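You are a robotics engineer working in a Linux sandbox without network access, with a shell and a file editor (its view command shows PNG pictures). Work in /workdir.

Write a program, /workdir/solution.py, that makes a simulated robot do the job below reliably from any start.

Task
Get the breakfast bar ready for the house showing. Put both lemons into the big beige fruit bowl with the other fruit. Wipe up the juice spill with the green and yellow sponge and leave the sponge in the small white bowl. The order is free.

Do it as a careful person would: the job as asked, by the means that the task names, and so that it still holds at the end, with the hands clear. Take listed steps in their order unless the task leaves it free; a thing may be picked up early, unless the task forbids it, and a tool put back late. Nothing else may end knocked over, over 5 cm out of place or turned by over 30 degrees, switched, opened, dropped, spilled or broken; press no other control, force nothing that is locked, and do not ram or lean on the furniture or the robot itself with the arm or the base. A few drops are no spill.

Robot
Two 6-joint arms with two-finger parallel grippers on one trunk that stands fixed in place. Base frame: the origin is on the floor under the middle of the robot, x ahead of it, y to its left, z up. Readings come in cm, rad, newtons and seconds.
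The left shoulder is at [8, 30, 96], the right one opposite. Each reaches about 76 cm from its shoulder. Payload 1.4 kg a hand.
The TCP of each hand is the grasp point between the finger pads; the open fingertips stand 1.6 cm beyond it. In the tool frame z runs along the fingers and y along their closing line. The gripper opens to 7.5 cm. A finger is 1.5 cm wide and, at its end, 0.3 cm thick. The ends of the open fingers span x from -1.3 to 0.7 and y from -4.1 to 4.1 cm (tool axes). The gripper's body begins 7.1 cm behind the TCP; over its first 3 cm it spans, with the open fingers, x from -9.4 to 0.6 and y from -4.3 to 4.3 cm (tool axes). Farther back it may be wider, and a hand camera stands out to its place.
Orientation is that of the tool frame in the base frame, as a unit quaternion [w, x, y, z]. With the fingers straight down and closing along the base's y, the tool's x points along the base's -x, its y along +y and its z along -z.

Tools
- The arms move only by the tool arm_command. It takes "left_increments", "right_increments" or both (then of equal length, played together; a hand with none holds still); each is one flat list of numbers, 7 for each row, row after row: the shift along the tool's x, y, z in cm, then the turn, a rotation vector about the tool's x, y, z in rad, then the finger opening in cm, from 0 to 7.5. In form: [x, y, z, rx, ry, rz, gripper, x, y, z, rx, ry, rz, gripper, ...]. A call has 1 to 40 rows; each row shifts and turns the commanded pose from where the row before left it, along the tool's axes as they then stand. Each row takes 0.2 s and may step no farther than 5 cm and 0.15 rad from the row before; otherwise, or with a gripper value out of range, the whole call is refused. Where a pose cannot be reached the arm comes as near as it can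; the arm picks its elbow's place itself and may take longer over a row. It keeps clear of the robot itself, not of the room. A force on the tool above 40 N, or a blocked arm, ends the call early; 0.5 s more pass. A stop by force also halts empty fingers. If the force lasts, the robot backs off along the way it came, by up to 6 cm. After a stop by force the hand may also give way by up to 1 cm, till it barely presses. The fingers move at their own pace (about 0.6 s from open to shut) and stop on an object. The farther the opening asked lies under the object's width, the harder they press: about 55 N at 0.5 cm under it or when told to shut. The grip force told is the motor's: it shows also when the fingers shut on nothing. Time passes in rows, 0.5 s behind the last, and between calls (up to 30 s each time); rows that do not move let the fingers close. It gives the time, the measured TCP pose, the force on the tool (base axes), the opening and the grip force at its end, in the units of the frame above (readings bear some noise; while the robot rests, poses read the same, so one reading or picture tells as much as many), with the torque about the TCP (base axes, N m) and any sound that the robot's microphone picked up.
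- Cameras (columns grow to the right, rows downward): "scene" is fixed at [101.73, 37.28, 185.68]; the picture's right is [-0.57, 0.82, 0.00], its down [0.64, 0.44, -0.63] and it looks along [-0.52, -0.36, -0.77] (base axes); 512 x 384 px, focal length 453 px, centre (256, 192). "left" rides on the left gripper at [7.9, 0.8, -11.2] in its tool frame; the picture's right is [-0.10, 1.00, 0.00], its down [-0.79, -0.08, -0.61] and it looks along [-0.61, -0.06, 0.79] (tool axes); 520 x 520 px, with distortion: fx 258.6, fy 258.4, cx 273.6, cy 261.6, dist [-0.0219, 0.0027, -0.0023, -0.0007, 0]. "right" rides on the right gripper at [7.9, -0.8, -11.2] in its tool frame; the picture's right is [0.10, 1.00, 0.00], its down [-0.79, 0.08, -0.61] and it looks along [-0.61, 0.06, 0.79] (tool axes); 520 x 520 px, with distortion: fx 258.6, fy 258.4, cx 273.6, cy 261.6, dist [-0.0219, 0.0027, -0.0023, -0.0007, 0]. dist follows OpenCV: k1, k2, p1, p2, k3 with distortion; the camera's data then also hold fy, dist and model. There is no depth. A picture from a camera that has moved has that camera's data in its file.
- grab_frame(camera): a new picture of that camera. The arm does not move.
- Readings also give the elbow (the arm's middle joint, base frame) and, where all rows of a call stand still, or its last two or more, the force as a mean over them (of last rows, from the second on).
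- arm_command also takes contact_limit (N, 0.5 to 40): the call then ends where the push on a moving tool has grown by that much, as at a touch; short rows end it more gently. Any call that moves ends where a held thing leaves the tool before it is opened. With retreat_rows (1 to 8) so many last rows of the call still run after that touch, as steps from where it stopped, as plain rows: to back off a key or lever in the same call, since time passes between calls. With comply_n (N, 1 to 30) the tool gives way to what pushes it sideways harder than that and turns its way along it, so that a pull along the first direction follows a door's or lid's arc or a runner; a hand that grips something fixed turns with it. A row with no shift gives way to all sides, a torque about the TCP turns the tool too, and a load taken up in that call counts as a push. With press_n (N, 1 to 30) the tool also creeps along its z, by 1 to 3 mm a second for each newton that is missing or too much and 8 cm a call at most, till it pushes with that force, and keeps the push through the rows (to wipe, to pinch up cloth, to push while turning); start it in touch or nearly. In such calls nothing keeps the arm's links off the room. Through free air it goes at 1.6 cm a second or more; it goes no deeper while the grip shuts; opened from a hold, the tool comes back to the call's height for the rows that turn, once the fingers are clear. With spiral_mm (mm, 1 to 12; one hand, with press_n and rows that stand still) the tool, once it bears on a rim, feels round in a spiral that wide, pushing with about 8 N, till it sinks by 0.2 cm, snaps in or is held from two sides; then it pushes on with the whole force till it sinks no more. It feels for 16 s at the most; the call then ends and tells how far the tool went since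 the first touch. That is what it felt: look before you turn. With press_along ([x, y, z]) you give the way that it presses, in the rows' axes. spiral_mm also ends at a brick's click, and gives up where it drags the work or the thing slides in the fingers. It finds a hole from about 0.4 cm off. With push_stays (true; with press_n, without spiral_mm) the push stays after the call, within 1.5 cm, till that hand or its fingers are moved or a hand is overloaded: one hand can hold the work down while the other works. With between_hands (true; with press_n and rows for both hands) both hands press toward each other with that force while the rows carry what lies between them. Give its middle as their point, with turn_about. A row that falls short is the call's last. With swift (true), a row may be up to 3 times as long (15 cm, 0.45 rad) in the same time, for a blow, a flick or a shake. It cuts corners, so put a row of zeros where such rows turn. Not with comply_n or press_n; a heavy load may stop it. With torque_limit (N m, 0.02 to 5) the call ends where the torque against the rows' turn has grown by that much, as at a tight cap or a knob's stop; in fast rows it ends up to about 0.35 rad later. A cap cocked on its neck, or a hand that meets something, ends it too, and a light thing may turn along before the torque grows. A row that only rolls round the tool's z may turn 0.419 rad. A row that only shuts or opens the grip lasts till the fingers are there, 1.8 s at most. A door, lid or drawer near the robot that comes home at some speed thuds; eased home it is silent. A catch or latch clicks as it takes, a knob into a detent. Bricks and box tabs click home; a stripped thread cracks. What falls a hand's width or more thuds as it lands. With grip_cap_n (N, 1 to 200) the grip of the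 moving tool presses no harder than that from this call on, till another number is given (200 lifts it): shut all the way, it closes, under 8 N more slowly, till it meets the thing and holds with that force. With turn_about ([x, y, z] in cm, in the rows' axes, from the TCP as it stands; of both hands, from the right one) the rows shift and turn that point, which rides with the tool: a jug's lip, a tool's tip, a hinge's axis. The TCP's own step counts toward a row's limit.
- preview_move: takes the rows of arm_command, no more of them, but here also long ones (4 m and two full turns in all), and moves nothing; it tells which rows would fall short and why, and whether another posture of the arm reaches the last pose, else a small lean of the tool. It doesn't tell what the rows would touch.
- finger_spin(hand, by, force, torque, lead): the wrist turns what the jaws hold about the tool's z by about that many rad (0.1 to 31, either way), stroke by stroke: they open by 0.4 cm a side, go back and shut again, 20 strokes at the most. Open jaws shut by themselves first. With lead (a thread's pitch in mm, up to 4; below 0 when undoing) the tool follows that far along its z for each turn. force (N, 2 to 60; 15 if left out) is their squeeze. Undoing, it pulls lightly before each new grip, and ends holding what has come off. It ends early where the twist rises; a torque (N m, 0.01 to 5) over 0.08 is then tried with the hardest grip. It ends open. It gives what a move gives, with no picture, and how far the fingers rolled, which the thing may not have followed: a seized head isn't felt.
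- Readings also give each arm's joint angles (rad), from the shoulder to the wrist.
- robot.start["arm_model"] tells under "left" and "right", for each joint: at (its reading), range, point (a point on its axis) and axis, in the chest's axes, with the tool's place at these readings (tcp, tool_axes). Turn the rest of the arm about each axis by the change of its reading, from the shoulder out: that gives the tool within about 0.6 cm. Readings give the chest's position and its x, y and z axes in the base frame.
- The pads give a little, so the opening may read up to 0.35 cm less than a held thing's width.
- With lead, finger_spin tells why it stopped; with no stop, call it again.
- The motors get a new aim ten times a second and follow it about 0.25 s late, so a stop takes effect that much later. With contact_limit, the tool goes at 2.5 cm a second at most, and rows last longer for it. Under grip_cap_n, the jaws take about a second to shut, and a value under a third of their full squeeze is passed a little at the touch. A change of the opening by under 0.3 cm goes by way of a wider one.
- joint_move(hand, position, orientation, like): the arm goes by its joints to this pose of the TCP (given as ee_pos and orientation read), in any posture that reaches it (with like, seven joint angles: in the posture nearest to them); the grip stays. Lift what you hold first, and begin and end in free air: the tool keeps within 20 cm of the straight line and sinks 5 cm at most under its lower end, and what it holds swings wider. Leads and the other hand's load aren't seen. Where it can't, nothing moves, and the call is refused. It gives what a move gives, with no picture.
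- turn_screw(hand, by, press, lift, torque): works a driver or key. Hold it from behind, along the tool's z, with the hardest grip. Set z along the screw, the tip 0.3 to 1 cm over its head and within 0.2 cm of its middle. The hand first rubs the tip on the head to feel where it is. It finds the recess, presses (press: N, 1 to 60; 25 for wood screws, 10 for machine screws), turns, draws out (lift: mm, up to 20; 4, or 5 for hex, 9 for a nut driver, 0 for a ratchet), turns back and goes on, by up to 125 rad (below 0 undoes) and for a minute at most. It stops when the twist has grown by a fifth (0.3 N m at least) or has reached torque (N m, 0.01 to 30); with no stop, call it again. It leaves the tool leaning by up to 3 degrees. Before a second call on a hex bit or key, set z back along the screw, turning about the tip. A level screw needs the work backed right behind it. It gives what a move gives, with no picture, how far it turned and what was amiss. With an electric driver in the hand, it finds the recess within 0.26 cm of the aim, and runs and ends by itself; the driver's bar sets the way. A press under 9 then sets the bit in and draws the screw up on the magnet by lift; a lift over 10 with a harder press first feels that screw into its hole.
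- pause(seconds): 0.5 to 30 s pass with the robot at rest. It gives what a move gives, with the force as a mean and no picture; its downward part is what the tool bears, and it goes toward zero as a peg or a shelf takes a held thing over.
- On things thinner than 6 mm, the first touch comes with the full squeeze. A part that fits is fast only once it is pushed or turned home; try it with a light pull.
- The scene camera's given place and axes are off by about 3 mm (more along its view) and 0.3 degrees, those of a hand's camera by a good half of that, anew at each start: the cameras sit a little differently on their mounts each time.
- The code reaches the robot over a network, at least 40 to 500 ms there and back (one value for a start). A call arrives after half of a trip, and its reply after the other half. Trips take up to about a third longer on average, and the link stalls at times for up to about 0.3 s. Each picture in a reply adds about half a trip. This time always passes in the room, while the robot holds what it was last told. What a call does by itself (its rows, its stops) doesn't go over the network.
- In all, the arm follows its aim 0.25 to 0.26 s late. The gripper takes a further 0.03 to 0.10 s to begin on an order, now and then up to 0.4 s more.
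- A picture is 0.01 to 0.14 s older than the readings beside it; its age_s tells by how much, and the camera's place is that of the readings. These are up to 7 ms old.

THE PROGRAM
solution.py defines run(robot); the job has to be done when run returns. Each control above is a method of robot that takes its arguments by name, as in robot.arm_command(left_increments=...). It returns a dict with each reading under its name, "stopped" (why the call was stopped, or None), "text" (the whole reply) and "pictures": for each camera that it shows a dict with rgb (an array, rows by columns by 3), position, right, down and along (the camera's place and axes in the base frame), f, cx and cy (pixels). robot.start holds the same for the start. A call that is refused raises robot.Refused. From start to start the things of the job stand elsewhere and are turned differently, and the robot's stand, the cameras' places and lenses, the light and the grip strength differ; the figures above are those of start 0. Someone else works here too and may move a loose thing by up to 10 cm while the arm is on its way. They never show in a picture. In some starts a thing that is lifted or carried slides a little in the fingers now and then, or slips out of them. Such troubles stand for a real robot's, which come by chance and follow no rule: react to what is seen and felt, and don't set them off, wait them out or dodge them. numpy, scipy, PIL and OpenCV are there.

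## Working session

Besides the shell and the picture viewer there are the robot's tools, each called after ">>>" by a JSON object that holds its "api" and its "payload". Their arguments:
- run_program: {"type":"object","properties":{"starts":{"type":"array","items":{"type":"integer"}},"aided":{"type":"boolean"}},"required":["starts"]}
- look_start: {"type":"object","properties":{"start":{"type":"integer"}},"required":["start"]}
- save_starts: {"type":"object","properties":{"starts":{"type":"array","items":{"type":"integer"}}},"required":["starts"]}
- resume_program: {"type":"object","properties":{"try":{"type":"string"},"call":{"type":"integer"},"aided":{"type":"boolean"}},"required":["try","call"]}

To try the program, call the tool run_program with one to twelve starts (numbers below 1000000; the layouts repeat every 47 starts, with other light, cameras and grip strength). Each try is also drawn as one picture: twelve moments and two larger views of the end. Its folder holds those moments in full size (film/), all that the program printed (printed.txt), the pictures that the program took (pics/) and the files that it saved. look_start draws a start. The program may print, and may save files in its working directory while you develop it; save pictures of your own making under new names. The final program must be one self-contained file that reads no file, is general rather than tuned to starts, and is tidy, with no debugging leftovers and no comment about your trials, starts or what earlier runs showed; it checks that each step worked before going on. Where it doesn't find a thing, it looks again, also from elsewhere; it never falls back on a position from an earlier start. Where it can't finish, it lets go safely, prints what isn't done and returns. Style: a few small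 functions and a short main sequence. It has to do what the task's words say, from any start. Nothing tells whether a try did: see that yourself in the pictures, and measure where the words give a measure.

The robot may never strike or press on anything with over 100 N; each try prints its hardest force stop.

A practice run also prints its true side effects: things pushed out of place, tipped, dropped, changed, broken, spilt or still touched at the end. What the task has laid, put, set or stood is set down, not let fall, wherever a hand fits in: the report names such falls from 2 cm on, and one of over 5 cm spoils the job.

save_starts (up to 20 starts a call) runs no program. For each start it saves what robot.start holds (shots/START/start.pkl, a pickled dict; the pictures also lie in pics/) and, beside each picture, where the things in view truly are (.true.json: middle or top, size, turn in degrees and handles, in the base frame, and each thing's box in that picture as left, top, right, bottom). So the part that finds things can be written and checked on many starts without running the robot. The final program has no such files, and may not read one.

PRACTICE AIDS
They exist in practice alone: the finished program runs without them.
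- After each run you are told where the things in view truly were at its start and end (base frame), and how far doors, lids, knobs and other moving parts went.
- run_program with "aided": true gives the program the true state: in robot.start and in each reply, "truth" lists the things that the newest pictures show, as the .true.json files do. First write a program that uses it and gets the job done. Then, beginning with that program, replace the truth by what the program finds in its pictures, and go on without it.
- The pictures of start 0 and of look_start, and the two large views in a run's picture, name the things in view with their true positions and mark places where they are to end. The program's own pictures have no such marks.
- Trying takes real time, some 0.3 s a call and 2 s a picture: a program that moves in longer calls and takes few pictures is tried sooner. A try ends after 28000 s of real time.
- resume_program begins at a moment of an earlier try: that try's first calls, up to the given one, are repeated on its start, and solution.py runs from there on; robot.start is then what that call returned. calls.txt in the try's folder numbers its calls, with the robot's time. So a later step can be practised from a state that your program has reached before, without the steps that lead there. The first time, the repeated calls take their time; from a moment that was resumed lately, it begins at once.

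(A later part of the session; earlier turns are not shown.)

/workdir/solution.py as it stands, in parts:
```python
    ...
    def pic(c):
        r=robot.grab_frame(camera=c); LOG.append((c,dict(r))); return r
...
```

```bash
cd /workdir; ls -R runs | head -60; cut -c1-600 runs/002_start0/printed.txt; cat runs/002_start0/calls.txt | cut -c1-200
```

```text
runs:
002_start0

runs/002_start0:
calls.txt
film
film.png
log.pkl
pics
printed.txt
solution.py

runs/002_start0/film:
00_0s.png
01_0s.png
02_5s.png
03_5s.png
04_11s.png
05_11s.png
06_17s.png
07_17s.png
08_19s.png
09_19s.png
10_19s.png
11_19s.png

runs/002_start0/pics:
000_left.json
000_left.png
000_right.json
000_right.png
000_scene.json
000_scene.png
005_left.json
005_left.png
008_left.json
008_left.png
010_left.json
010_left.png
012_left.json
012_left.png
019_right.json
019_right.png
021_right.json
021_right.png
024_right.json
024_right.png
026_right.json
026_right.png
028_scene.json
028_scene.png
[{'name': 'lemon', 'centre': [55.2, 33.7, 96.2], 'size': [6.0, 6.0, 8.4], 'yaw': 63.0, 'tilt': 65, 'foot_top_z': [90.5, 101.8]}, {'name': 'fruit bowl', 'centre': [67.0, 1.0, 100.5], 'size': [37.2, 36.3, 16.1], 'yaw': 90.0, 'tilt': 0, 'foot_top_z': [92.5, 108.6]}, {'name': 'lemon', 'centre': [64.5, 31.8, 95.8], 'size': [6.0, 6.0, 8.4], 'yaw': 140.0, 'tilt': 96, 'foot_top_z': [91.5, 100.2]}, {'name': 'sponge', 'centre': [48.1, -26.6, 94.1], 'corners': [[42.8, -25.6, 95.4], [45.2, -31.1, 92.8], [53.4, -27.6, 92.8], [51.0, -22.1, 94.2]], 'top_z': 95.7}, {'name': 'cereal bowl', 'centre': [54.6, -41
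left [ 30.5   29.93 112.  ] err [-0.02 -0.03 -8.7 ] [-0.  -0.1  0. ] [-2.6, 0.5, -2.4] [0.0, 0.08, 0.0, 1.531, 1.529, 1.566, -0.003] None 1.8 [] 1.4
t: 1.8
left_ee_pos: [30.48, 29.9, 103.3]
left_orientation: [0.001, 0.002, 1.0, -0.003]
left_ft_force: [-2.6, 0.5, -2.4]
left_wrist_torque: [0.01, -0.05, -0.01]
left_opening: 7.5
left_grasp_force: 0.0
left_joint angles: [0.0, 0.08, 0.0, 1.531, 1.529, 1.566, -0.003]
left_elbow: [10.08, 29.99, 122.3]
left hand out of reach, approached as far as the arm can: row 6 (row 6: joint 4 at its end (1 is at the shoulder); short by 2.8 cm and 0.0 rad)
right_ee_pos: [30.56, -30.28, 88.38]
right_orientation: [0.0, 0.001, 1.0, -0.003]
right_ft_force: [0.2, -0.7, -0.1]
right_wrist_torque: [-0.03, 0.0, -0.01]
right_opening: 7.5
right_grasp_force: 0.0
right_joint angles: [-0.005, 0.14, 0.0, 2.066, 0.935, 1.578, -0.003]
right_elbow: [11.67, -30.0, 122.11]
left joints allow a turn about the tool's z of: [2.094, -2.094]
chest position: [-0.0, 0.01, 96.0]
chest axes: [[1.0, 0.0, 0.0], [0.0, 1.0, 0.0], [0.0, 0.0, 1.0]]
left [ 30.5   29.93 112.  ] err [-0.02 -0.03 -8.7 ] [-0.  -0.1  0. ] [-2.8, 0.7, -3.0] [0.0, 0.08, 0.0, 1.531, 1.529, 1.566, -0.003] None 2.6 [] 0.5
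left [ 30.5   29.93 112.  ] err [-0.02 -0.03 -8.7 ] [-0.  -0.1  0. ] [-3.2, 0.3, -2.7] [0.0, 0.08, 0.0, 1.531, 1.529, 1.566, -0.003] None 3.4 [] 0.5
left [ 45.  30. 115.] err [-0.4  -0.03 -8.53] [ 0.   0.1 -0.1] [-7.6, 0.0, -6.9] [0.0, 0.361, 0.0, 1.049, 1.384, 1.569, -0.002] None 4.9 [] 1.1
taken dict_keys(['stopped', 'text', 'taken', 'truth', 'pictures']) [{'name': 'lemon', 'centre': [55.2, 33.7, 96.2], 'size': [6.0, 6.0, 8.4], 'yaw': 63.0, 'tilt': 65, 'foot_top_z': [90.5, 101.8]}, {'name': 'fruit bowl', 'centre': [67.0, 1.0, 100.5], 'size': [37.2, 36.3, 16.1], 'yaw': 90.0, 'tilt': 0, 'foot_top_z': [92.5, 108.6]}, {'name': 'lemon', 'centre': [64.5, 31.8, 95.8], 'size': [6.0, 6.0, 8.4], 'yaw': 140.0, 'tilt': 96, 'foot_top_z': [91.5, 100.2]}, {'name': 'sponge', 'centre': [48.1, -26.6, 94.1], 'corners': [[42.8, -25.6, 95.4], [45.2, -31.1, 92.8], [53.4, -27.6, 92.8], [51.0, -22.1, 9
left [ 55.  30. 115.] err [-0.19  0.07 -8.39] [ 0.  -0.1 -0.1] [4.8, 0.3, 2.9] [-0.002, 0.536, 0.0, 0.862, 1.131, 1.569, -0.002] None 6.5 [] 1.0
[{'name': 'lemon', 'centre': [55.2, 33.7, 96.2], 'size': [6.0, 6.0, 8.4], 'yaw': 63.0, 'tilt': 65, 'foot_top_z': [90.5, 101.8]}, {'name': 'fruit bowl', 'centre': [67.0, 1.0, 100.5], 'size': [37.2, 36.3, 16.1], 'yaw': 90.0, 'tilt': 0, 'foot_top_z': [92.5, 108.6]}, {'name': 'lemon', 'centre': [64.5, 31.8, 95.8], 'size': [6.0, 6.0, 8.4], 'yaw': 140.0, 'tilt': 96, 'foot_top_z': [91.5, 100.2]}, {'name': 'sponge', 'centre': [48.1, -26.6, 94.1], 'corners': [[42.8, -25.6, 95.4], [45.2, -31.1, 92.8], [53.4, -27.6, 92.8], [51.0, -22.1, 94.2]], 'top_z': 95.7}, {'name': 'cereal bowl', 'centre': [54.6, -41
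left [ 55.  30. 106.] err [ 1.53  0.13 -7.01] [ 0.5 -4.2 -0.1] [6.6, -0.1, 4.7] [0.0, 0.454, 0.0, 1.33, 0.675, 1.576, -0.007] None 7.8 [] 1.0
left [ 62.  30. 108.] err [-0.4   0.05 -8.49] [ 0.2  0.5 -0.2] [-1.1, -0.5, -0.2] [0.0, 0.513, 0.0, 1.319, 0.445, 1.571, -0.003] None 9.1 [] 1.1
left hand would fall short: row 9, 10, 11, 12, 13 (row 9: the arm is stretched; short by 0.9 cm and 0.0 rad; no clear posture reaches the last pose from here; it does with the tool turned by [0.0, -0.524, 0.0] rad about the base axes)
right [ 30.56 -30.26 112.  ] err [-0.22 -0.18 -8.61] [-0.  -0.1  0. ] [-3.4, -0.2, -2.0] [-0.01, 0.077, 0.0, 1.532, 1.531, 1.578, -0.009] None 11.1 [] 1.3
t: 11.1
left_ee_pos: [61.61, 30.07, 99.5]
left_orientation: [0.419, 0.001, 0.908, 0.001]
left_ft_force: [-2.7, -0.2, -0.9]
left_wrist_torque: [0.01, 0.1, 0.02]
left_opening: 7.5
left_grasp_force: 0.0
left_joint angles: [0.0, 0.513, 0.0, 1.318, 0.445, 1.573, -0.003]
left_elbow: [21.01, 30.0, 119.0]
right_ee_pos: [30.34, -30.44, 103.39]
right_orientation: [0.001, 0.001, 1.0, -0.003]
right_ft_force: [-3.4, -0.2, -2.0]
right_wrist_torque: [-0.02, -0.03, -0.02]
right_opening: 7.5
right_grasp_force: 0.0
right_joint angles: [-0.01, 0.077, 0.0, 1.532, 1.531, 1.578, -0.009]
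right_elbow: [10.0, -30.02, 122.31]
right hand out of reach, approached as far as the arm can: row 6 (row 6: joint 4 at its end (1 is at the shoulder); short by 2.7 cm and 0.0 rad)
right joints allow a turn about the tool's z of: [2.094, -2.094]
chest position: [-0.0, 0.01, 96.0]
chest axes: [[1.0, 0.0, 0.0], [0.0, 1.0, 0.0], [0.0, 0.0, 1.0]]
right [ 30.56 -30.26 112.  ] err [-0.21 -0.18 -8.61] [-0.  -0.1  0. ] [-4.4, 0.7, -2.6] [-0.01, 0.077, 0.0, 1.532, 1.531, 1.578, -0.009] None 11.9 [] 0.7
right [ 30.56 -30.26 112.  ] err [-0.21 -0.18 -8.61] [-0.  -0.1  0. ] [-3.2, 0.3, -2.8] [-0.01, 0.077, 0.0, 1.532, 1.531, 1.578, -0.009] None 12.6 [] 0.6
right [ 45. -30. 115.] err [-0.38 -0.28 -8.63] [-0.2  0.1 -0.2] [-5.4, -2.0, -4.4] [-0.005, 0.361, 0.0, 1.052, 1.382, 1.573, -0.003] None 14.2 [] 1.2
taken dict_keys(['stopped', 'text', 'taken', 'truth', 'pictures']) [{'name': 'lemon', 'centre': [55.2, 33.0, 96.1], 'size': [6.0, 6.0, 8.4], 'yaw': 51.0, 'tilt': 63, 'foot_top_z': [90.6, 101.7]}, {'name': 'fruit bowl', 'centre': [67.0, 1.0, 100.5], 'size': [37.2, 36.3, 16.1], 'yaw': 90.0, 'tilt': 0, 'foot_top_z': [92.5, 108.6]}, {'name': 'lemon', 'centre': [64.4, 31.8, 95.8], 'size': [6.0, 6.0, 8.4], 'yaw': 140.0, 'tilt': 96, 'foot_top_z': [91.5, 100.2]}, {'name': 'sponge', 'centre': [48.1, -26.6, 94.1], 'corners': [[42.8, -25.6, 95.4], [45.2, -31.1, 92.8], [53.4, -27.6, 92.8], [51.0, -22.1, 9
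right [ 55. -30. 115.] err [-0.45 -0.12 -8.73] [-0.1  0.3 -0.1] [-7.0, -0.7, -3.7] [-0.002, 0.524, 0.0, 0.895, 1.117, 1.573, 0.0] None 15.7 [] 1.1
[{'name': 'lemon', 'centre': [55.2, 33.0, 96.1], 'size': [6.0, 6.0, 8.4], 'yaw': 51.0, 'tilt': 63, 'foot_top_z': [90.6, 101.7]}, {'name': 'fruit bowl', 'centre': [67.0, 1.0, 100.5], 'size': [37.2, 36.3, 16.1], 'yaw': 90.0, 'tilt': 0, 'foot_top_z': [92.5, 108.6]}, {'name': 'lemon', 'centre': [64.4, 31.8, 95.8], 'size': [6.0, 6.0, 8.4], 'yaw': 140.0, 'tilt': 96, 'foot_top_z': [91.5, 100.2]}, {'name': 'sponge', 'centre': [48.1, -26.6, 94.1], 'corners': [[42.8, -25.6, 95.4], [45.2, -31.1, 92.8], [53.4, -27.6, 92.8], [51.0, -22.1, 94.2]], 'top_z': 95.7}, {'name': 'cereal bowl', 'centre': [54.6, -41
right [ 55. -30. 106.] err [ 0.9  -0.05 -7.41] [ 0.4 -2.4 -0. ] [8.7, 1.4, 3.9] [-0.003, 0.456, 0.0, 1.33, 0.705, 1.564, 0.0] None 17.0 [] 1.0
right [ 62. -30. 108.] err [-0.1   0.   -8.49] [0.1 0.1 0.2] [-8.0, -0.1, -2.7] [0.0, 0.52, 0.0, 1.312, 0.436, 1.567, 0.0] None 18.3 [] 1.0
right hand would fall short: row 9, 10, 11, 12, 13 (row 9: the arm is stretched; short by 0.8 cm and 0.0 rad; no clear posture reaches the last pose from here; it does with the tool turned by [0.0, -0.524, 0.0] rad about the base axes)
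1 1.8 s arm_command
2 2.6 s arm_command
3 3.4 s arm_command
4 4.9 s arm_command
5 5.1 s grab_frame
6 6.5 s arm_command
7 6.6 s grab_frame
8 7.8 s arm_command
9 7.9 s grab_frame
10 9.1 s arm_command
11 9.2 s grab_frame
12 9.3 s preview_move
13 11.1 s arm_command
14 11.9 s arm_command
15 12.6 s arm_command
16 14.2 s arm_command
17 14.3 s grab_frame
18 15.7 s arm_command
19 15.8 s grab_frame
20 17.0 s arm_command
21 17.1 s grab_frame
22 18.3 s arm_command
23 18.4 s grab_frame
24 18.5 s preview_move
25 18.6 s grab_frame
```

View /workdir/runs/002_start0/film.png

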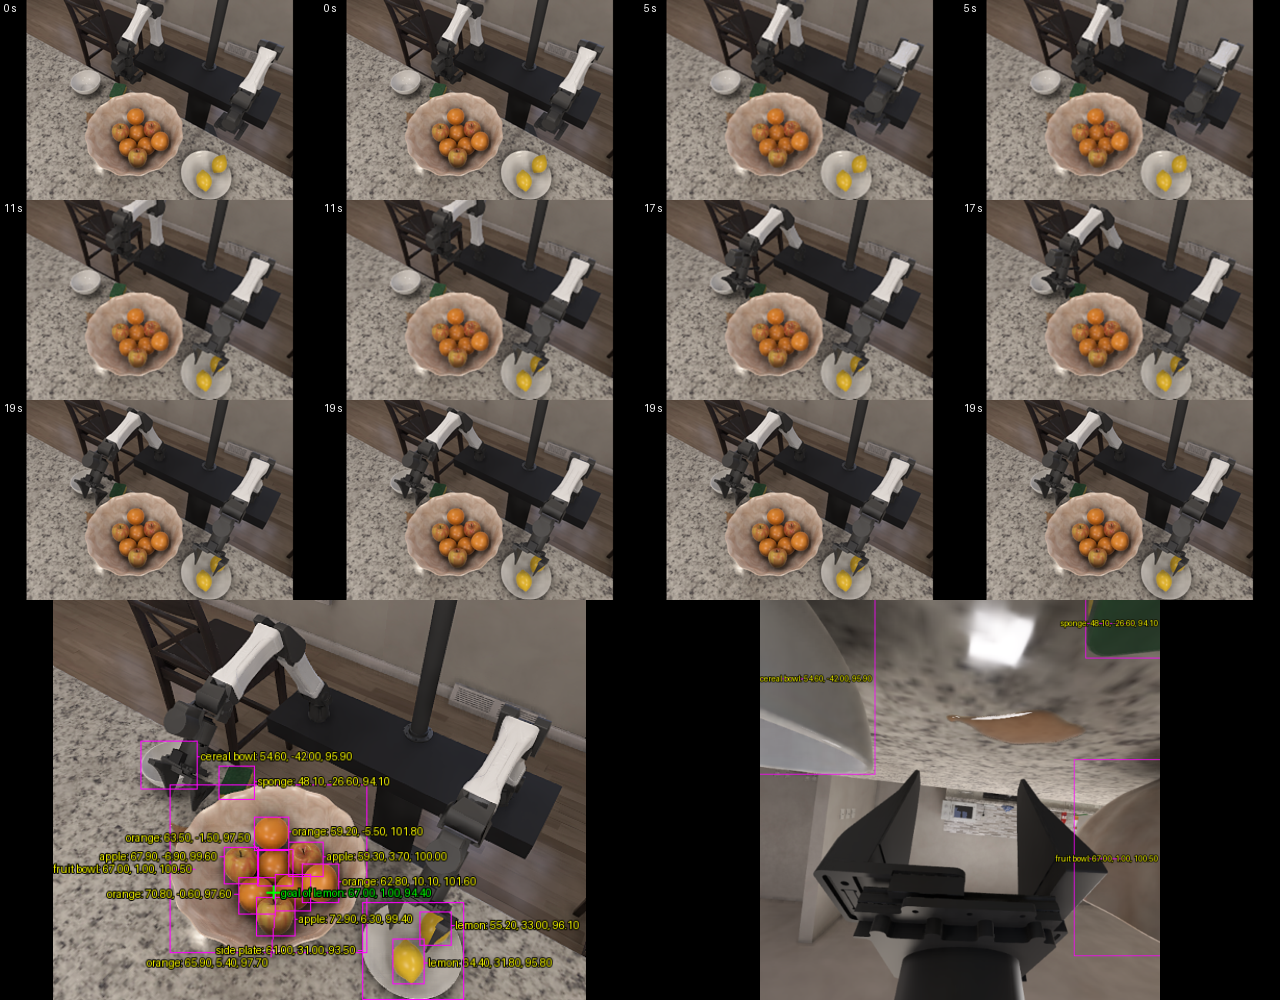

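```bash
cd /workdir; cat > dev/mont.py <<'EOF'
import sys,glob
from PIL import Image, ImageDraw
out=sys.argv[1]; cols=int(sys.argv[2]); sz=int(sys.argv[3]); fs=sys.argv[4:]
rows=(len(fs)+cols-1)//cols
W=Image.new('RGB',(sz*cols,sz*rows))
for i,f in enumerate(fs):
    im=Image.open(f).convert('RGB'); k=sz/max(im.size); im=im.resize((int(im.width*k),int(im.height*k)),Image.LANCZOS)
    ImageDraw.Draw(im).text((3,3),'/'.join(f.split('/')[-3::2]),fill=(0,255,255))
    W.paste(im,(sz*(i%cols),sz*(i//cols)))
W=W.crop(W.getbbox())
W.save(out)
EOF
python dev/mont.py pics/a.png 4 400 runs/002_start0/pics/0{05,08,10,12}_left.png runs/002_start0/pics/0{19,21,24,26}_right.png
python - <<'EOF'
from PIL import Image
W=Image.new('RGB',(1500,1000))
for i,(s,b) in enumerate([(1,(300,90,400,190)),(12,(370,30,470,130)),(14,(290,85,390,185)),(7,(220,260,330,370)),(13,(390,60,510,180)),(10,(70,35,170,135))]):
    W.paste(Image.open(f'shots/{s}/pics/000_scene.png').crop(b).resize((500,500),Image.BICUBIC).point(lambda v:255*(v/255)**.6),(500*(i%3),500*(i//3)))
W.save('pics/b.png')
EOF
```

```text
(no output)
```

View /workdir/pics/a.png

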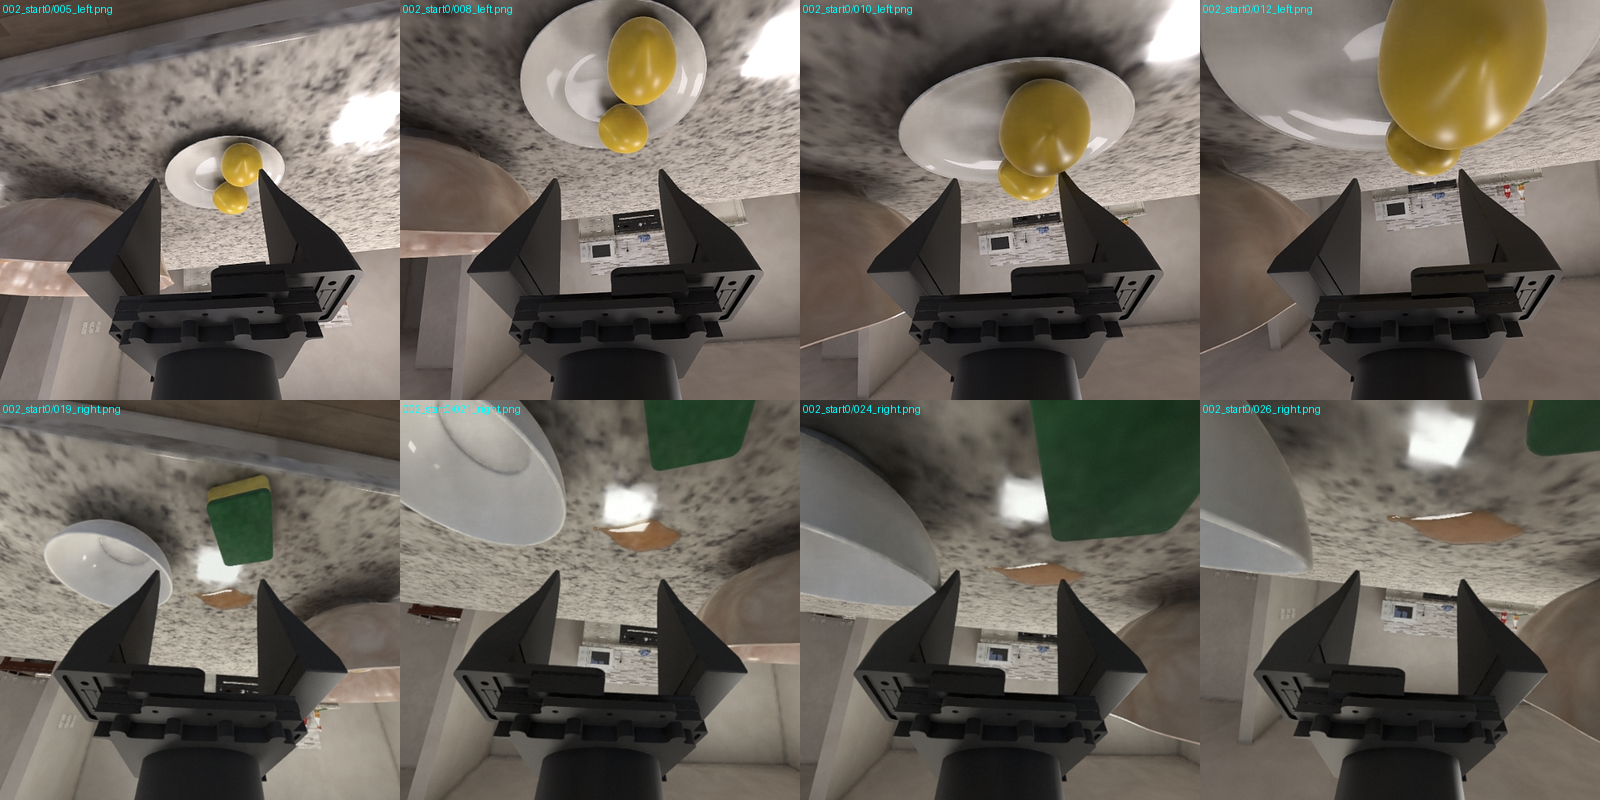

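View /workdir/pics/b.png

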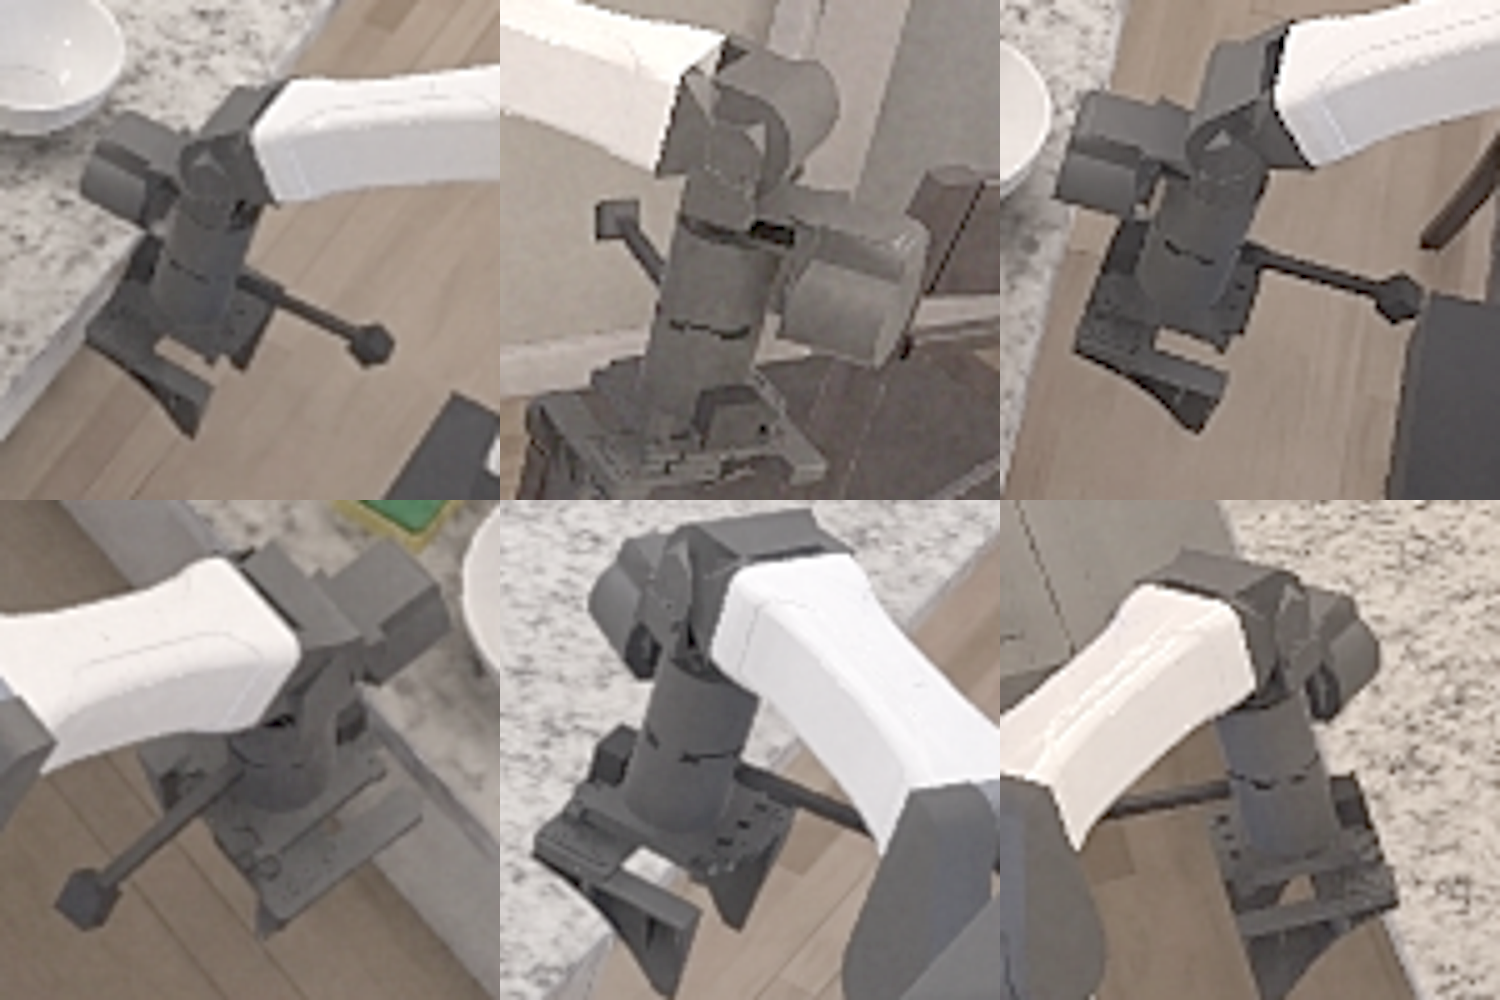

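```bash
cd /workdir; cat > dev/reg.py <<'EOF'
import numpy as np, cv2, pickle, sys, time
from scipy.spatial.transform import Rotation as Rot
from scipy.optimize import least_squares
TOP=92.5
class View:
    def __init__(s,pic):
        s.K=np.array([[pic['f'],0,pic['cx']],[0,pic.get('fy',pic['f']),pic['cy']],[0,0,1.]])
        s.rgb=cv2.undistort(pic['rgb'],s.K,np.array(pic['dist'],float)) if 'dist' in pic else pic['rgb']
        s.p=np.array(pic['position'],float)
        s.R=Rot.from_matrix(np.array([pic['right'],pic['down'],pic['along']]).T).as_matrix()
    def project(s,P):
        c=(P-s.p)@s.R@s.K.T
        return c[...,:2]/np.maximum(c[...,2:],1e-3)
    def rays(s,uv):
        return np.concatenate([uv,np.ones(uv.shape[:-1]+(1,))],-1)@np.linalg.inv(s.K).T@s.R.T
    def plane(s,uv,z):
        d=s.rays(uv); return s.p+d*((z-s.p[2])/np.minimum(d[...,2:],-1e-3))
def grain(rgb):
    g=np.log(cv2.cvtColor(rgb,cv2.COLOR_RGB2GRAY).astype(np.float32)+20)
    return np.clip(cv2.GaussianBlur(g,(0,0),2)-cv2.GaussianBlur(g,(0,0),8),-.15,.15)
def register(v,sc,show=None):
    p0,R0=v.p.copy(),v.R.copy()
    uv=np.stack(np.meshgrid(np.arange(520.),np.arange(520.)),-1)
    a=grain(v.rgb); x=np.zeros(6); H=26
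    pivot=p0+R0@np.array([0,0,13.7])
    def setp(x):
        D=Rot.from_rotvec(x[:3]).as_matrix(); v.R=D@R0; v.p=pivot+D@(p0-pivot)+x[3:]
    for S in (48,10,5):
        P=v.plane(uv,TOP); m=sc.project(P).astype(np.float32)
        w=cv2.remap(sc.rgb,m[...,0],m[...,1],cv2.INTER_CUBIC); b=grain(w)
        A=cv2.copyMakeBorder(a,S,S,S,S,cv2.BORDER_CONSTANT)
        X=[];U=[];U0=[]
        for r in range(H,520-H,20):
            for c in range(H,520-H,20):
                if np.linalg.norm(P[r,c]-v.p)>4*(v.p[2]-TOP): continue
                t=b[r-H:r+H+1,c-H:c+H+1]
                if t.std()<.01: continue
                res=cv2.matchTemplate(A[r-H:r+H+1+2*S,c-H:c+H+1+2*S],t,cv2.TM_CCOEFF_NORMED)
                _,mx,_,l=cv2.minMaxLoc(res)
                if mx>.5 and 0<min(l) and max(l)<2*S: X.append(P[r,c]);U.append((c+l[0]-S,r+l[1]-S));U0.append((c,r))
        X=np.array(X);U=np.array(U,float);U0=np.array(U0,float)
        if len(X)<8: return None
        _,inl=cv2.findHomography(U0,U,cv2.RANSAC,3.); inl=inl.ravel()>0
        def f(x):
            setp(x); return np.r_[(v.project(X[inl])-U[inl]).ravel()/2,x[3:]/1.]
        s=least_squares(f,x,loss='soft_l1'); x=s.x; setp(x)
        print('   ',S,len(X),inl.sum(),np.degrees(x[:3]).round(2),x[3:].round(2),(2*s.fun[:-3].std()).round(2))
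    if show:
        im=v.rgb.copy()
        for u in U[inl]: cv2.circle(im,tuple(int(k) for k in u),2,(0,255,0))
        cv2.imwrite(show,np.vstack([im,w])[...,::-1])
    return x
if __name__=='__main__':
    L=pickle.load(open(sys.argv[1]+'/log.pkl','rb'))
    sc=View(L[0][1]['pictures']['scene'])
    for i,(c,r) in enumerate(L):
        if c in('left','right'):
            v=View(r['pictures'][c]); print(i,c,v.p); t=time.time()
            register(v,sc,f'pics/r{i}.png')
    print(time.time()-t)
EOF
python dev/reg.py runs/002_start0; python -c "
import cv2,numpy as np
cv2.imwrite('/workdir/pics/a.png',cv2.resize(np.hstack([cv2.imread(f'/workdir/pics/r{i}.png') for i in (1,2,5,6)]),None,fx=.75,fy=.75))"
```

```text
1 left [ 33.33  30.72 114.43]
    48 198 112 [ 1.51 -2.43 -2.79] [-0.13  0.32  0.39] 0.85
    10 139 132 [ 1.29 -2.42 -2.99] [-0.13  0.43  0.4 ] 0.71
    5 136 132 [ 1.25 -2.37 -2.99] [-0.12  0.45  0.4 ] 0.65
2 left [ 41.9   30.76 111.37]
    48 142 29 [ 2.59 -2.69 -2.06] [-0.37  0.05  0.51] 1.08
    10 40 33 [ 1.58 -2.37 -2.75] [-0.3   0.48  0.59] 0.53
    5 34 33 [ 1.34 -2.17 -2.93] [-0.26  0.6   0.62] 0.5
3 left [ 43.3   30.82 102.83]
    48 145 33 [ 0.55 -0.83 -2.55] [-0.04  0.63  0.25] 2.37
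    10 44 35 [ 1.95 -2.2  -1.88] [-0.32  0.5   0.55] 1.01
    5 44 35 [ 1.48 -2.37 -1.94] [-0.27  0.48  0.42] 0.64
4 left [ 47.91  30.75 100.91]
    48 97 11 [ 7.65 -4.56  2.56] [ 0.06 -1.35 -0.76] 5.41
    10 19 8 [ 9.78 -0.6   2.89] [ 0.17 -1.4  -0.8 ] 2.75
    5 18 12 [ 9.09 -1.64  4.24] [-0.21 -1.13 -0.66] 2.08
5 right [ 33.45 -31.07 114.14]
    48 135 37 [-0.91 -0.61  2.23] [-0.17  0.18 -0.01] 2.28
    10 55 47 [-0.3  -0.89  2.47] [-0.33  0.02  0.17] 0.72
    5 48 44 [-0.21 -0.55  2.48] [-0.34  0.04  0.39] 0.65
6 right [ 41.77 -30.91 110.9 ]
    48 114 42 [-0.76 -0.72  2.32] [-0.39  0.01  0.14] 0.55
    10 47 46 [-0.66 -0.7   2.29] [-0.43 -0.02  0.21] 0.56
    5 46 46 [-0.66 -0.74  2.25] [-0.43 -0.03  0.21] 0.48
7 right [ 42.89 -30.94 102.57]
    48 147 57 [-0.63  0.01  2.12] [-0.42  0.34  0.43] 0.74
    10 75 65 [-1.2  -0.08  2.14] [-0.43  0.39  0.36] 0.87
    5 66 65 [-1.58 -0.14  2.17] [-0.44  0.44  0.34] 0.89
8 right [ 48.33 -30.92 100.55]
    48 129 69 [-1.86 -0.31  1.95] [-0.5   0.33  0.25] 0.68
    10 75 74 [-1.89 -0.34  1.94] [-0.56  0.32  0.28] 0.86
    5 73 71 [-1.84 -0.54  2.04] [-0.5   0.29  0.22] 0.6
1.5459580421447754
```

View /workdir/pics/a.png

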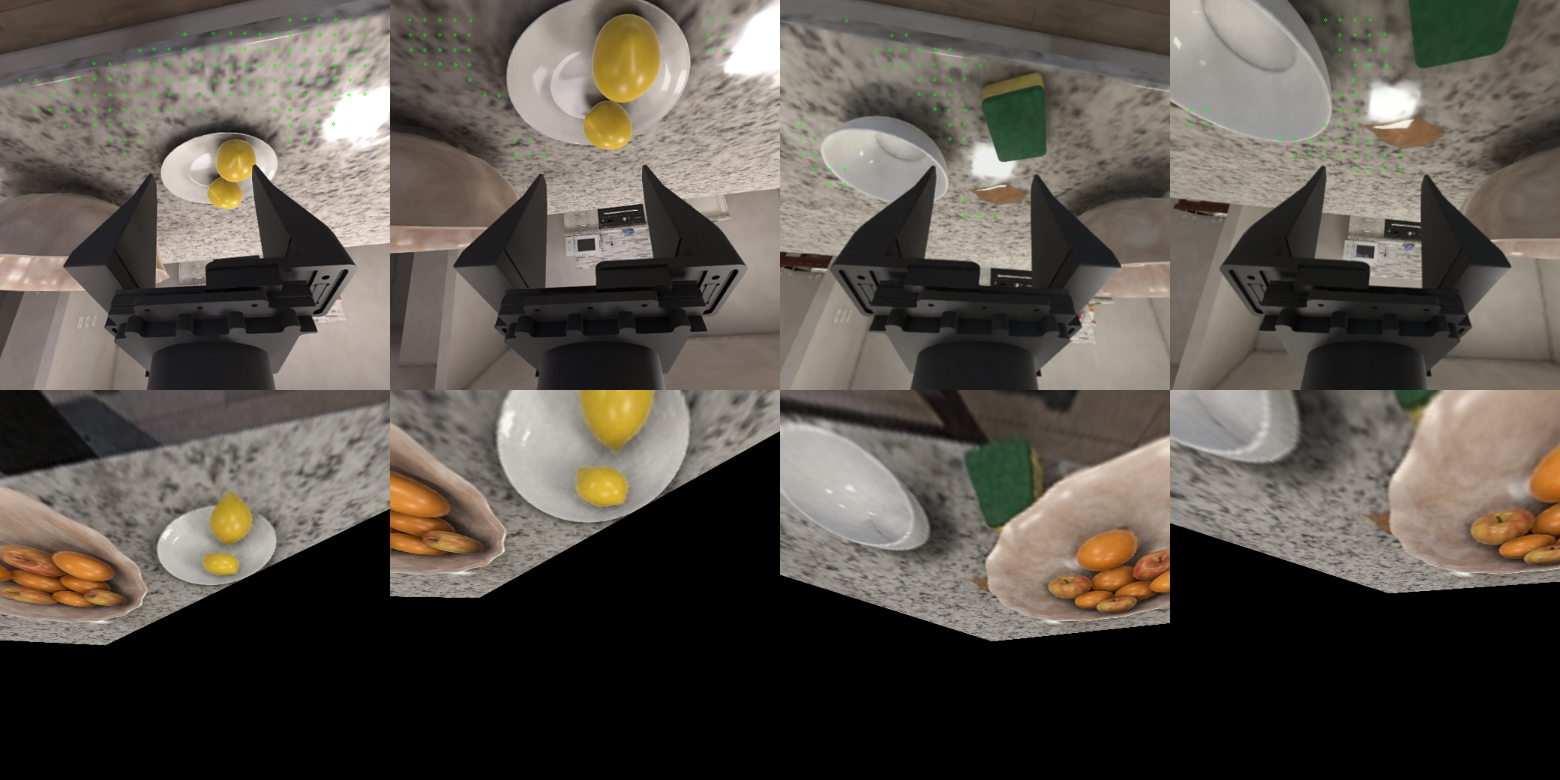

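```bash
cd /workdir; cat > solution.py <<'EOF'
import numpy as np, pickle, time
from scipy.spatial.transform import Rotation as Rot
LOG=[]
def pose(r,h):
    q=r[h+'_orientation']; return np.array(r[h+'_ee_pos'],float), Rot.from_quat([*q[1:],q[0]]).as_matrix()
DOWN=np.diag([-1.,1,-1])
def ori(yaw,lean,roll=0):
    return Rot.from_euler('ZYZ',[yaw,-lean,roll],degrees=True).as_matrix()@DOWN
def rows(p0,R0,p1,R1,g,step=3,turn=.12):
    rv=Rot.from_matrix(R0.T@R1).as_rotvec()
    n=int(max(1,np.ceil(np.linalg.norm(p1-p0)/step),np.ceil(np.linalg.norm(rv)/turn)))
    out=[]
    for i in range(n):
        R=R0@Rot.from_rotvec(rv*i/n).as_matrix()
        out+= [*(R.T@(p1-p0)/n),*(rv/n),g]
    return [float(x) for x in out]
def run(robot):
    cmd={h:pose(robot.start,h) for h in('left','right')}
    last={}
    def go(h,p,R,g=7.5,step=3,**k):
        p=np.array(p,float); t=time.time()
        r=robot.arm_command(**{h+'_increments':rows(*cmd[h],p,R,g,step)},**k)
        cmd[h]=(p,R); q,Q=pose(r,h)
        print(h,p,'err',(q-p).round(2),np.degrees(Rot.from_matrix(Q@R.T).as_rotvec()).round(1),r[h+'_ft_force'],r[h+'_wrist_torque'],r['stopped'],r['t'],[l for l in r['text'].split('\n') if 'reach' in l])
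        if r['stopped'] or 'reach' in r['text']: cmd[h]=(q,Q)
        last.update(r)
        return r
    def pic(c):
        r=robot.grab_frame(camera=c); LOG.append((c,{**last,**r})); return r
    LOG.append(('start',dict(robot.start)))
    for h,s in(('left',1),('right',-1)):
        p,R=cmd[h]
        go(h,[p[0],p[1],103],R)
        go(h,[p[0],p[1],110],ori(0,25))
        for p,o in [([42,32*s,112],(0,25,0)),([40,48*s,112],(28*s,25,0)),([42,32*s,112],(0,30,50)),([42,32*s,112],(0,30,-50)),([50,32*s,112],(0,45,0)),([62,36*s,113],(5*s,60,100*s)),([50,30*s,125],(0,60,100*s)),([50,30*s,125],(0,60,-100*s)),([42,32*s,112],(0,25,0))]:
            if abs(o[2])==100 and o[2]*s<0: go(h,p,ori(0,60,0))
            go(h,p,ori(*o)); pic(h)
    h='left'
    go(h,[46,58,106],ori(35,30),g=0)
    go(h,[46,58,99],ori(35,30),g=0)
    for z in np.arange(98.5,91,-.5): go(h,[46,58,z],ori(35,30),g=0)
    for lim in (2,4,8):
        go(h,[46,58,102],ori(35,30),g=0)
        go(h,[46,58,99],ori(35,30),g=0)
        go(h,[46,58,92],ori(35,30),g=0,step=.4,contact_limit=lim)
    go(h,[55,62,106],ori(35,75),g=0)
    print('camera test')
    for z in np.arange(101,95.5,-.5): go(h,[58,66,z],ori(35,75),g=0)
    pic('left');pic('scene')
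    pickle.dump(LOG,open('log.pkl','wb'))
EOF
```

```text
(no output)
```

>>> {"api": "run_program", "payload": {"starts": [14,1], "aided": true}}

```text
start 14: the program ran to its end; ended at 103 s after 82 calls; force stops 0; side effects: sponge was laid on the spill, not wiped over it; picture: runs/003_start14/film.png
truly, at the start (base frame, cm): lemon middle [55.2, 33.7, 96.2], turned 63.0 degrees; fruit bowl middle [67.0, 1.0, 100.5], turned 90.0 degrees; lemon middle [64.5, 31.8, 95.8], turned 140.0 degrees; sponge middle [53.9, -24.8, 94.1]; cereal bowl middle [51.9, -38.6, 95.9], turned -12.0 degrees; side plate middle [61.0, 31.0, 93.5], turned 90.0 degrees; orange middle [59.2, -5.5, 101.8], turned 22.0 degrees; orange middle [62.8, 10.1, 101.6], turned -53.0 degrees; apple middle [59.3, 3.7, 100.0], turned -152.0 degrees; orange middle [65.9, 5.4, 97.7], turned 90.0 degrees; orange middle [63.5, -1.5, 97.5], turned 132.0 degrees
truly, at the end (base frame, cm): lemon middle [55.2, 33.7, 96.2], turned 63.0 degrees; fruit bowl middle [67.0, 1.0, 100.5], turned 90.0 degrees; lemon middle [64.5, 31.8, 95.8], turned 140.0 degrees; sponge middle [53.9, -24.8, 94.1]; cereal bowl middle [51.9, -38.6, 95.9], turned -12.0 degrees; orange middle [59.2, -5.5, 101.8], turned 22.0 degrees; side plate middle [61.0, 31.0, 93.5], turned 90.0 degrees; apple middle [67.9, -6.9, 99.6], turned -100.0 degrees; orange middle [63.5, -1.5, 97.5], turned 132.0 degrees; apple middle [59.3, 3.7, 100.0], turned -152.0 degrees
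.11] [ 0.   0.4 -0.4] [6.8, 3.6, 3.4] [-0.05, 0.04, 0.01] None 82.1 []
left [46. 58. 92.] err [0.02 0.11 6.56] [-0.1  0.6 -0.4] [-2.2, -1.0, -1.0] [0.01, -0.02, 0.01] stopped in row 2 (left hand): the force on the tool changed by as much as was asked; the commanded pose now lies on the row's line, as far along as the tool got 83.1 []
left [ 46.  58. 102.] err [0.01 0.1  0.67] [ 0.7 -0.8 -0.1] [-6.6, -4.4, -2.9] [0.04, -0.04, -0.02] None 84.0 []
left [46. 58. 99.] err [0.14 0.2  0.04] [-0.   0.1 -0.1] [4.3, 2.7, 1.6] [-0.03, 0.04, -0.04] None 84.8 []
left [46. 58. 92.] err [0.12 0.16 6.71] [ 0.   0.1 -0.2] [4.0, 2.6, 1.3] [0.02, 0.04, 0.01] stopped in row 2 (left hand): the force on the tool changed by as much as was asked; the commanded pose now lies on the row's line, as far along as the tool got 85.7 []
left [ 46.  58. 102.] err [-0.02  0.04  0.68] [ 0.5 -1.   0.2] [1.8, 0.6, 1.1] [0.03, 0.01, -0.03] None 86.7 []
left [46. 58. 99.] err [-0.02 -0.1  -0.06] [-0.2  0.1  0.3] [7.0, 5.0, 3.4] [-0.04, 0.11, -0.01] None 87.4 []
left [46. 58. 92.] err [ 0.04 -0.02  1.47] [ 0.6 -1.2  0.4] [1.3, 1.4, 6.4] [0.01, -0.09, -0.02] None 91.6 []
left [ 55.  62. 106.] err [-0.2   0.33  0.23] [0.1 0.  0.4] [4.5, 2.8, 2.1] [-0.01, 0.11, 0.0] None 93.6 []
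camera test
left [ 58.  66. 101.] err [-0.39 -0.11  0.5 ] [-0.4 -0.   0.5] [-6.0, -5.3, -0.9] [-0.08, 0.09, 0.06] None 94.7 []
left [ 58.   66.  100.5] err [-0.2  -0.04  0.99] [-0.  -0.5  0.4] [1.1, 0.4, 1.5] [-0.06, 0.1, 0.04] None 95.5 []
left [ 58.  66. 100.] err [-0.03  0.07  1.43] [ 0.4 -1.1  0.4] [0.5, -0.1, 2.8] [-0.03, 0.08, -0.01] None 96.3 []
left [58.  66.  99.5] err [-0.1  -0.08  1.33] [ 0.4 -1.1  0.4] [0.8, 0.9, 1.9] [-0.07, 0.08, -0.02] None 97.1 []
left [58. 66. 99.] err [-0.15 -0.1   1.45] [ 0.4 -1.1  0.4] [-0.4, 0.3, 2.8] [-0.04, 0.06, -0.02] None 97.8 []
left [58.  66.  98.5] err [-0.07 -0.04  1.41] [ 0.5 -1.1  0.5] [0.1, 0.4, 1.6] [-0.07, 0.07, -0.02] None 98.6 []
left [58. 66. 98.] err [-0.09 -0.06  1.53] [ 0.5 -1.1  0.5] [0.3, 0.4, 1.5] [-0.09, 0.07, 0.02] None 99.4 []
left [58.  66.  97.5] err [-0.05 -0.01  1.47] [ 0.3 -1.1  0.4] [-0.1, 0.2, 1.2] [-0.07, 0.08, 0.01] None 100.2 []
left [58. 66. 97.] err [0.01 0.08 2.05] [ 0.8 -1.6  0.4] [-0.7, 0.2, 3.8] [-0.28, 0.34, -0.02] None 100.9 []
left [58.  66.  96.5] err [0.08 0.13 2.7 ] [ 1.2 -2.3  0.4] [-1.5, -0.3, 6.1] [-0.4, 0.56, -0.03] None 101.7 []
left [58. 66. 96.] err [0.14 0.14 3.29] [ 1.5 -2.6  0.5] [-2.1, -0.5, 6.1] [-0.4, 0.53, 0.0] None 102.5 []

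start 1: the program ran to its end; ended at 101 s after 82 calls; force stops 0; side effects: sponge was laid on the spill, not wiped over it; picture: runs/003_start1/film.png
truly, at the start (base frame, cm): lemon middle [55.2, 33.7, 96.2], turned 63.0 degrees; fruit bowl middle [67.0, 1.0, 100.5], turned 90.0 degrees; lemon middle [64.5, 31.8, 95.8], turned 140.0 degrees; sponge middle [55.9, -25.3, 94.1]; cereal bowl middle [57.1, -43.1, 95.9], turned 53.0 degrees; side plate middle [61.0, 31.0, 93.5], turned 90.0 degrees; orange middle [59.2, -5.5, 101.8], turned 22.0 degrees; orange middle [63.5, -1.5, 97.5], turned 132.0 degrees
truly, at the end (base frame, cm): lemon middle [55.2, 33.7, 96.2], turned 63.0 degrees; fruit bowl middle [67.0, 1.0, 100.5], turned 90.0 degrees; lemon middle [64.5, 31.8, 95.8], turned 140.0 degrees; sponge middle [55.9, -25.3, 94.1]; cereal bowl middle [57.1, -43.1, 95.9], turned 53.0 degrees; orange middle [59.2, -5.5, 101.8], turned 22.0 degrees; side plate middle [61.0, 31.0, 93.5], turned 90.0 degrees; apple middle [67.9, -6.9, 99.6], turned -100.0 degrees; orange middle [63.5, -1.5, 97.5], turned 132.0 degrees; apple middle [59.3, 3.7, 100.0], turned -152.0 degrees
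03, 0.0] stopped in row 2 (left hand): the force on the tool changed by as much as was asked; the commanded pose now lies on the row's line, as far along as the tool got 83.4 []
left [ 46.  58. 102.] err [-0.36  0.27  0.82] [ 1.8 -1.3  0.6] [-0.4, 0.4, 1.6] [0.07, 0.01, -0.02] None 84.3 []
left [46. 58. 99.] err [-0.38  0.3  -0.39] [0.5 0.3 0.5] [7.1, 6.7, 2.8] [-0.06, 0.11, -0.04] None 85.1 []
left [46. 58. 92.] err [-0.37  0.32  5.87] [0.6 0.4 0.5] [0.2, 0.4, -1.5] [0.0, -0.01, -0.04] stopped in row 3 (left hand): the force on the tool changed by as much as was asked; the commanded pose now lies on the row's line, as far along as the tool got 86.3 []
left [ 46.  58. 102.] err [-0.05 -0.09  1.  ] [ 1.1 -1.1  0.1] [-8.3, -3.7, -4.0] [0.1, -0.05, 0.0] None 87.3 []
left [46. 58. 99.] err [0.04 0.04 0.06] [0.2 0.3 0.1] [9.3, 5.7, 4.1] [-0.02, 0.09, 0.03] None 88.1 []
left [46. 58. 92.] err [0.03 0.1  6.28] [0.1 0.5 0.2] [0.6, 1.1, -1.1] [0.03, -0.01, -0.01] stopped in row 3 (left hand): the force on the tool changed by as much as was asked; the commanded pose now lies on the row's line, as far along as the tool got 89.2 []
left [ 55.  62. 106.] err [-0.05 -0.23  0.49] [-0.5 -0.8 -0. ] [-1.8, -0.4, -0.2] [-0.03, -0.01, -0.05] None 91.2 []
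camera test
left [ 58.  66. 101.] err [ 0.   -0.61  0.94] [-0.3 -1.2  0. ] [-6.5, -4.7, -1.1] [-0.09, 0.1, 0.07] None 92.4 []
left [ 58.   66.  100.5] err [ 0.11 -0.52  1.25] [-0.2 -1.5  0. ] [1.5, 0.6, 1.5] [-0.13, 0.1, 0.01] None 93.2 []
left [ 58.  66. 100.] err [ 0.23 -0.41  1.76] [ 0.3 -2.1  0.1] [2.1, 0.8, 1.6] [-0.08, 0.07, 0.08] None 94.0 []
left [58.  66.  99.5] err [ 0.16 -0.43  1.79] [ 0.3 -2.1  0.1] [0.6, 0.5, 2.0] [-0.08, 0.09, 0.07] None 94.8 []
left [58. 66. 99.] err [ 0.25 -0.39  2.15] [ 0.4 -2.2 -0. ] [1.0, 0.8, 3.7] [-0.43, 0.53, 0.02] None 95.6 []
left [58.  66.  98.5] err [ 0.26 -0.38  2.62] [ 0.4 -2.3  0. ] [2.2, -0.4, 6.7] [-0.78, 1.15, 0.03] None 96.4 []
left [58. 66. 98.] err [ 0.26 -0.38  3.1 ] [ 0.4 -2.3 -0. ] [1.8, 0.8, 9.3] [-1.06, 1.55, 0.07] None 97.1 []
left [58.  66.  97.5] err [ 0.23 -0.42  3.65] [ 0.7 -2.6 -0. ] [1.3, 0.4, 10.2] [-1.08, 1.62, 0.15] None 97.9 []
left [58. 66. 97.] err [ 0.21 -0.43  4.18] [ 0.9 -3.   0. ] [0.8, -0.4, 12.1] [-1.42, 2.0, 0.05] None 98.7 []
left [58.  66.  96.5] err [ 0.19 -0.39  4.68] [ 0.9 -3.   0.1] [-0.1, -0.6, 13.9] [-1.54, 2.23, 0.1] None 99.5 []
left [58. 66. 96.] err [ 0.19 -0.45  5.22] [ 1.2 -3.4  0. ] [-1.5, -1.1, 16.1] [-1.82, 2.62, 0.06] None 100.3 []
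```

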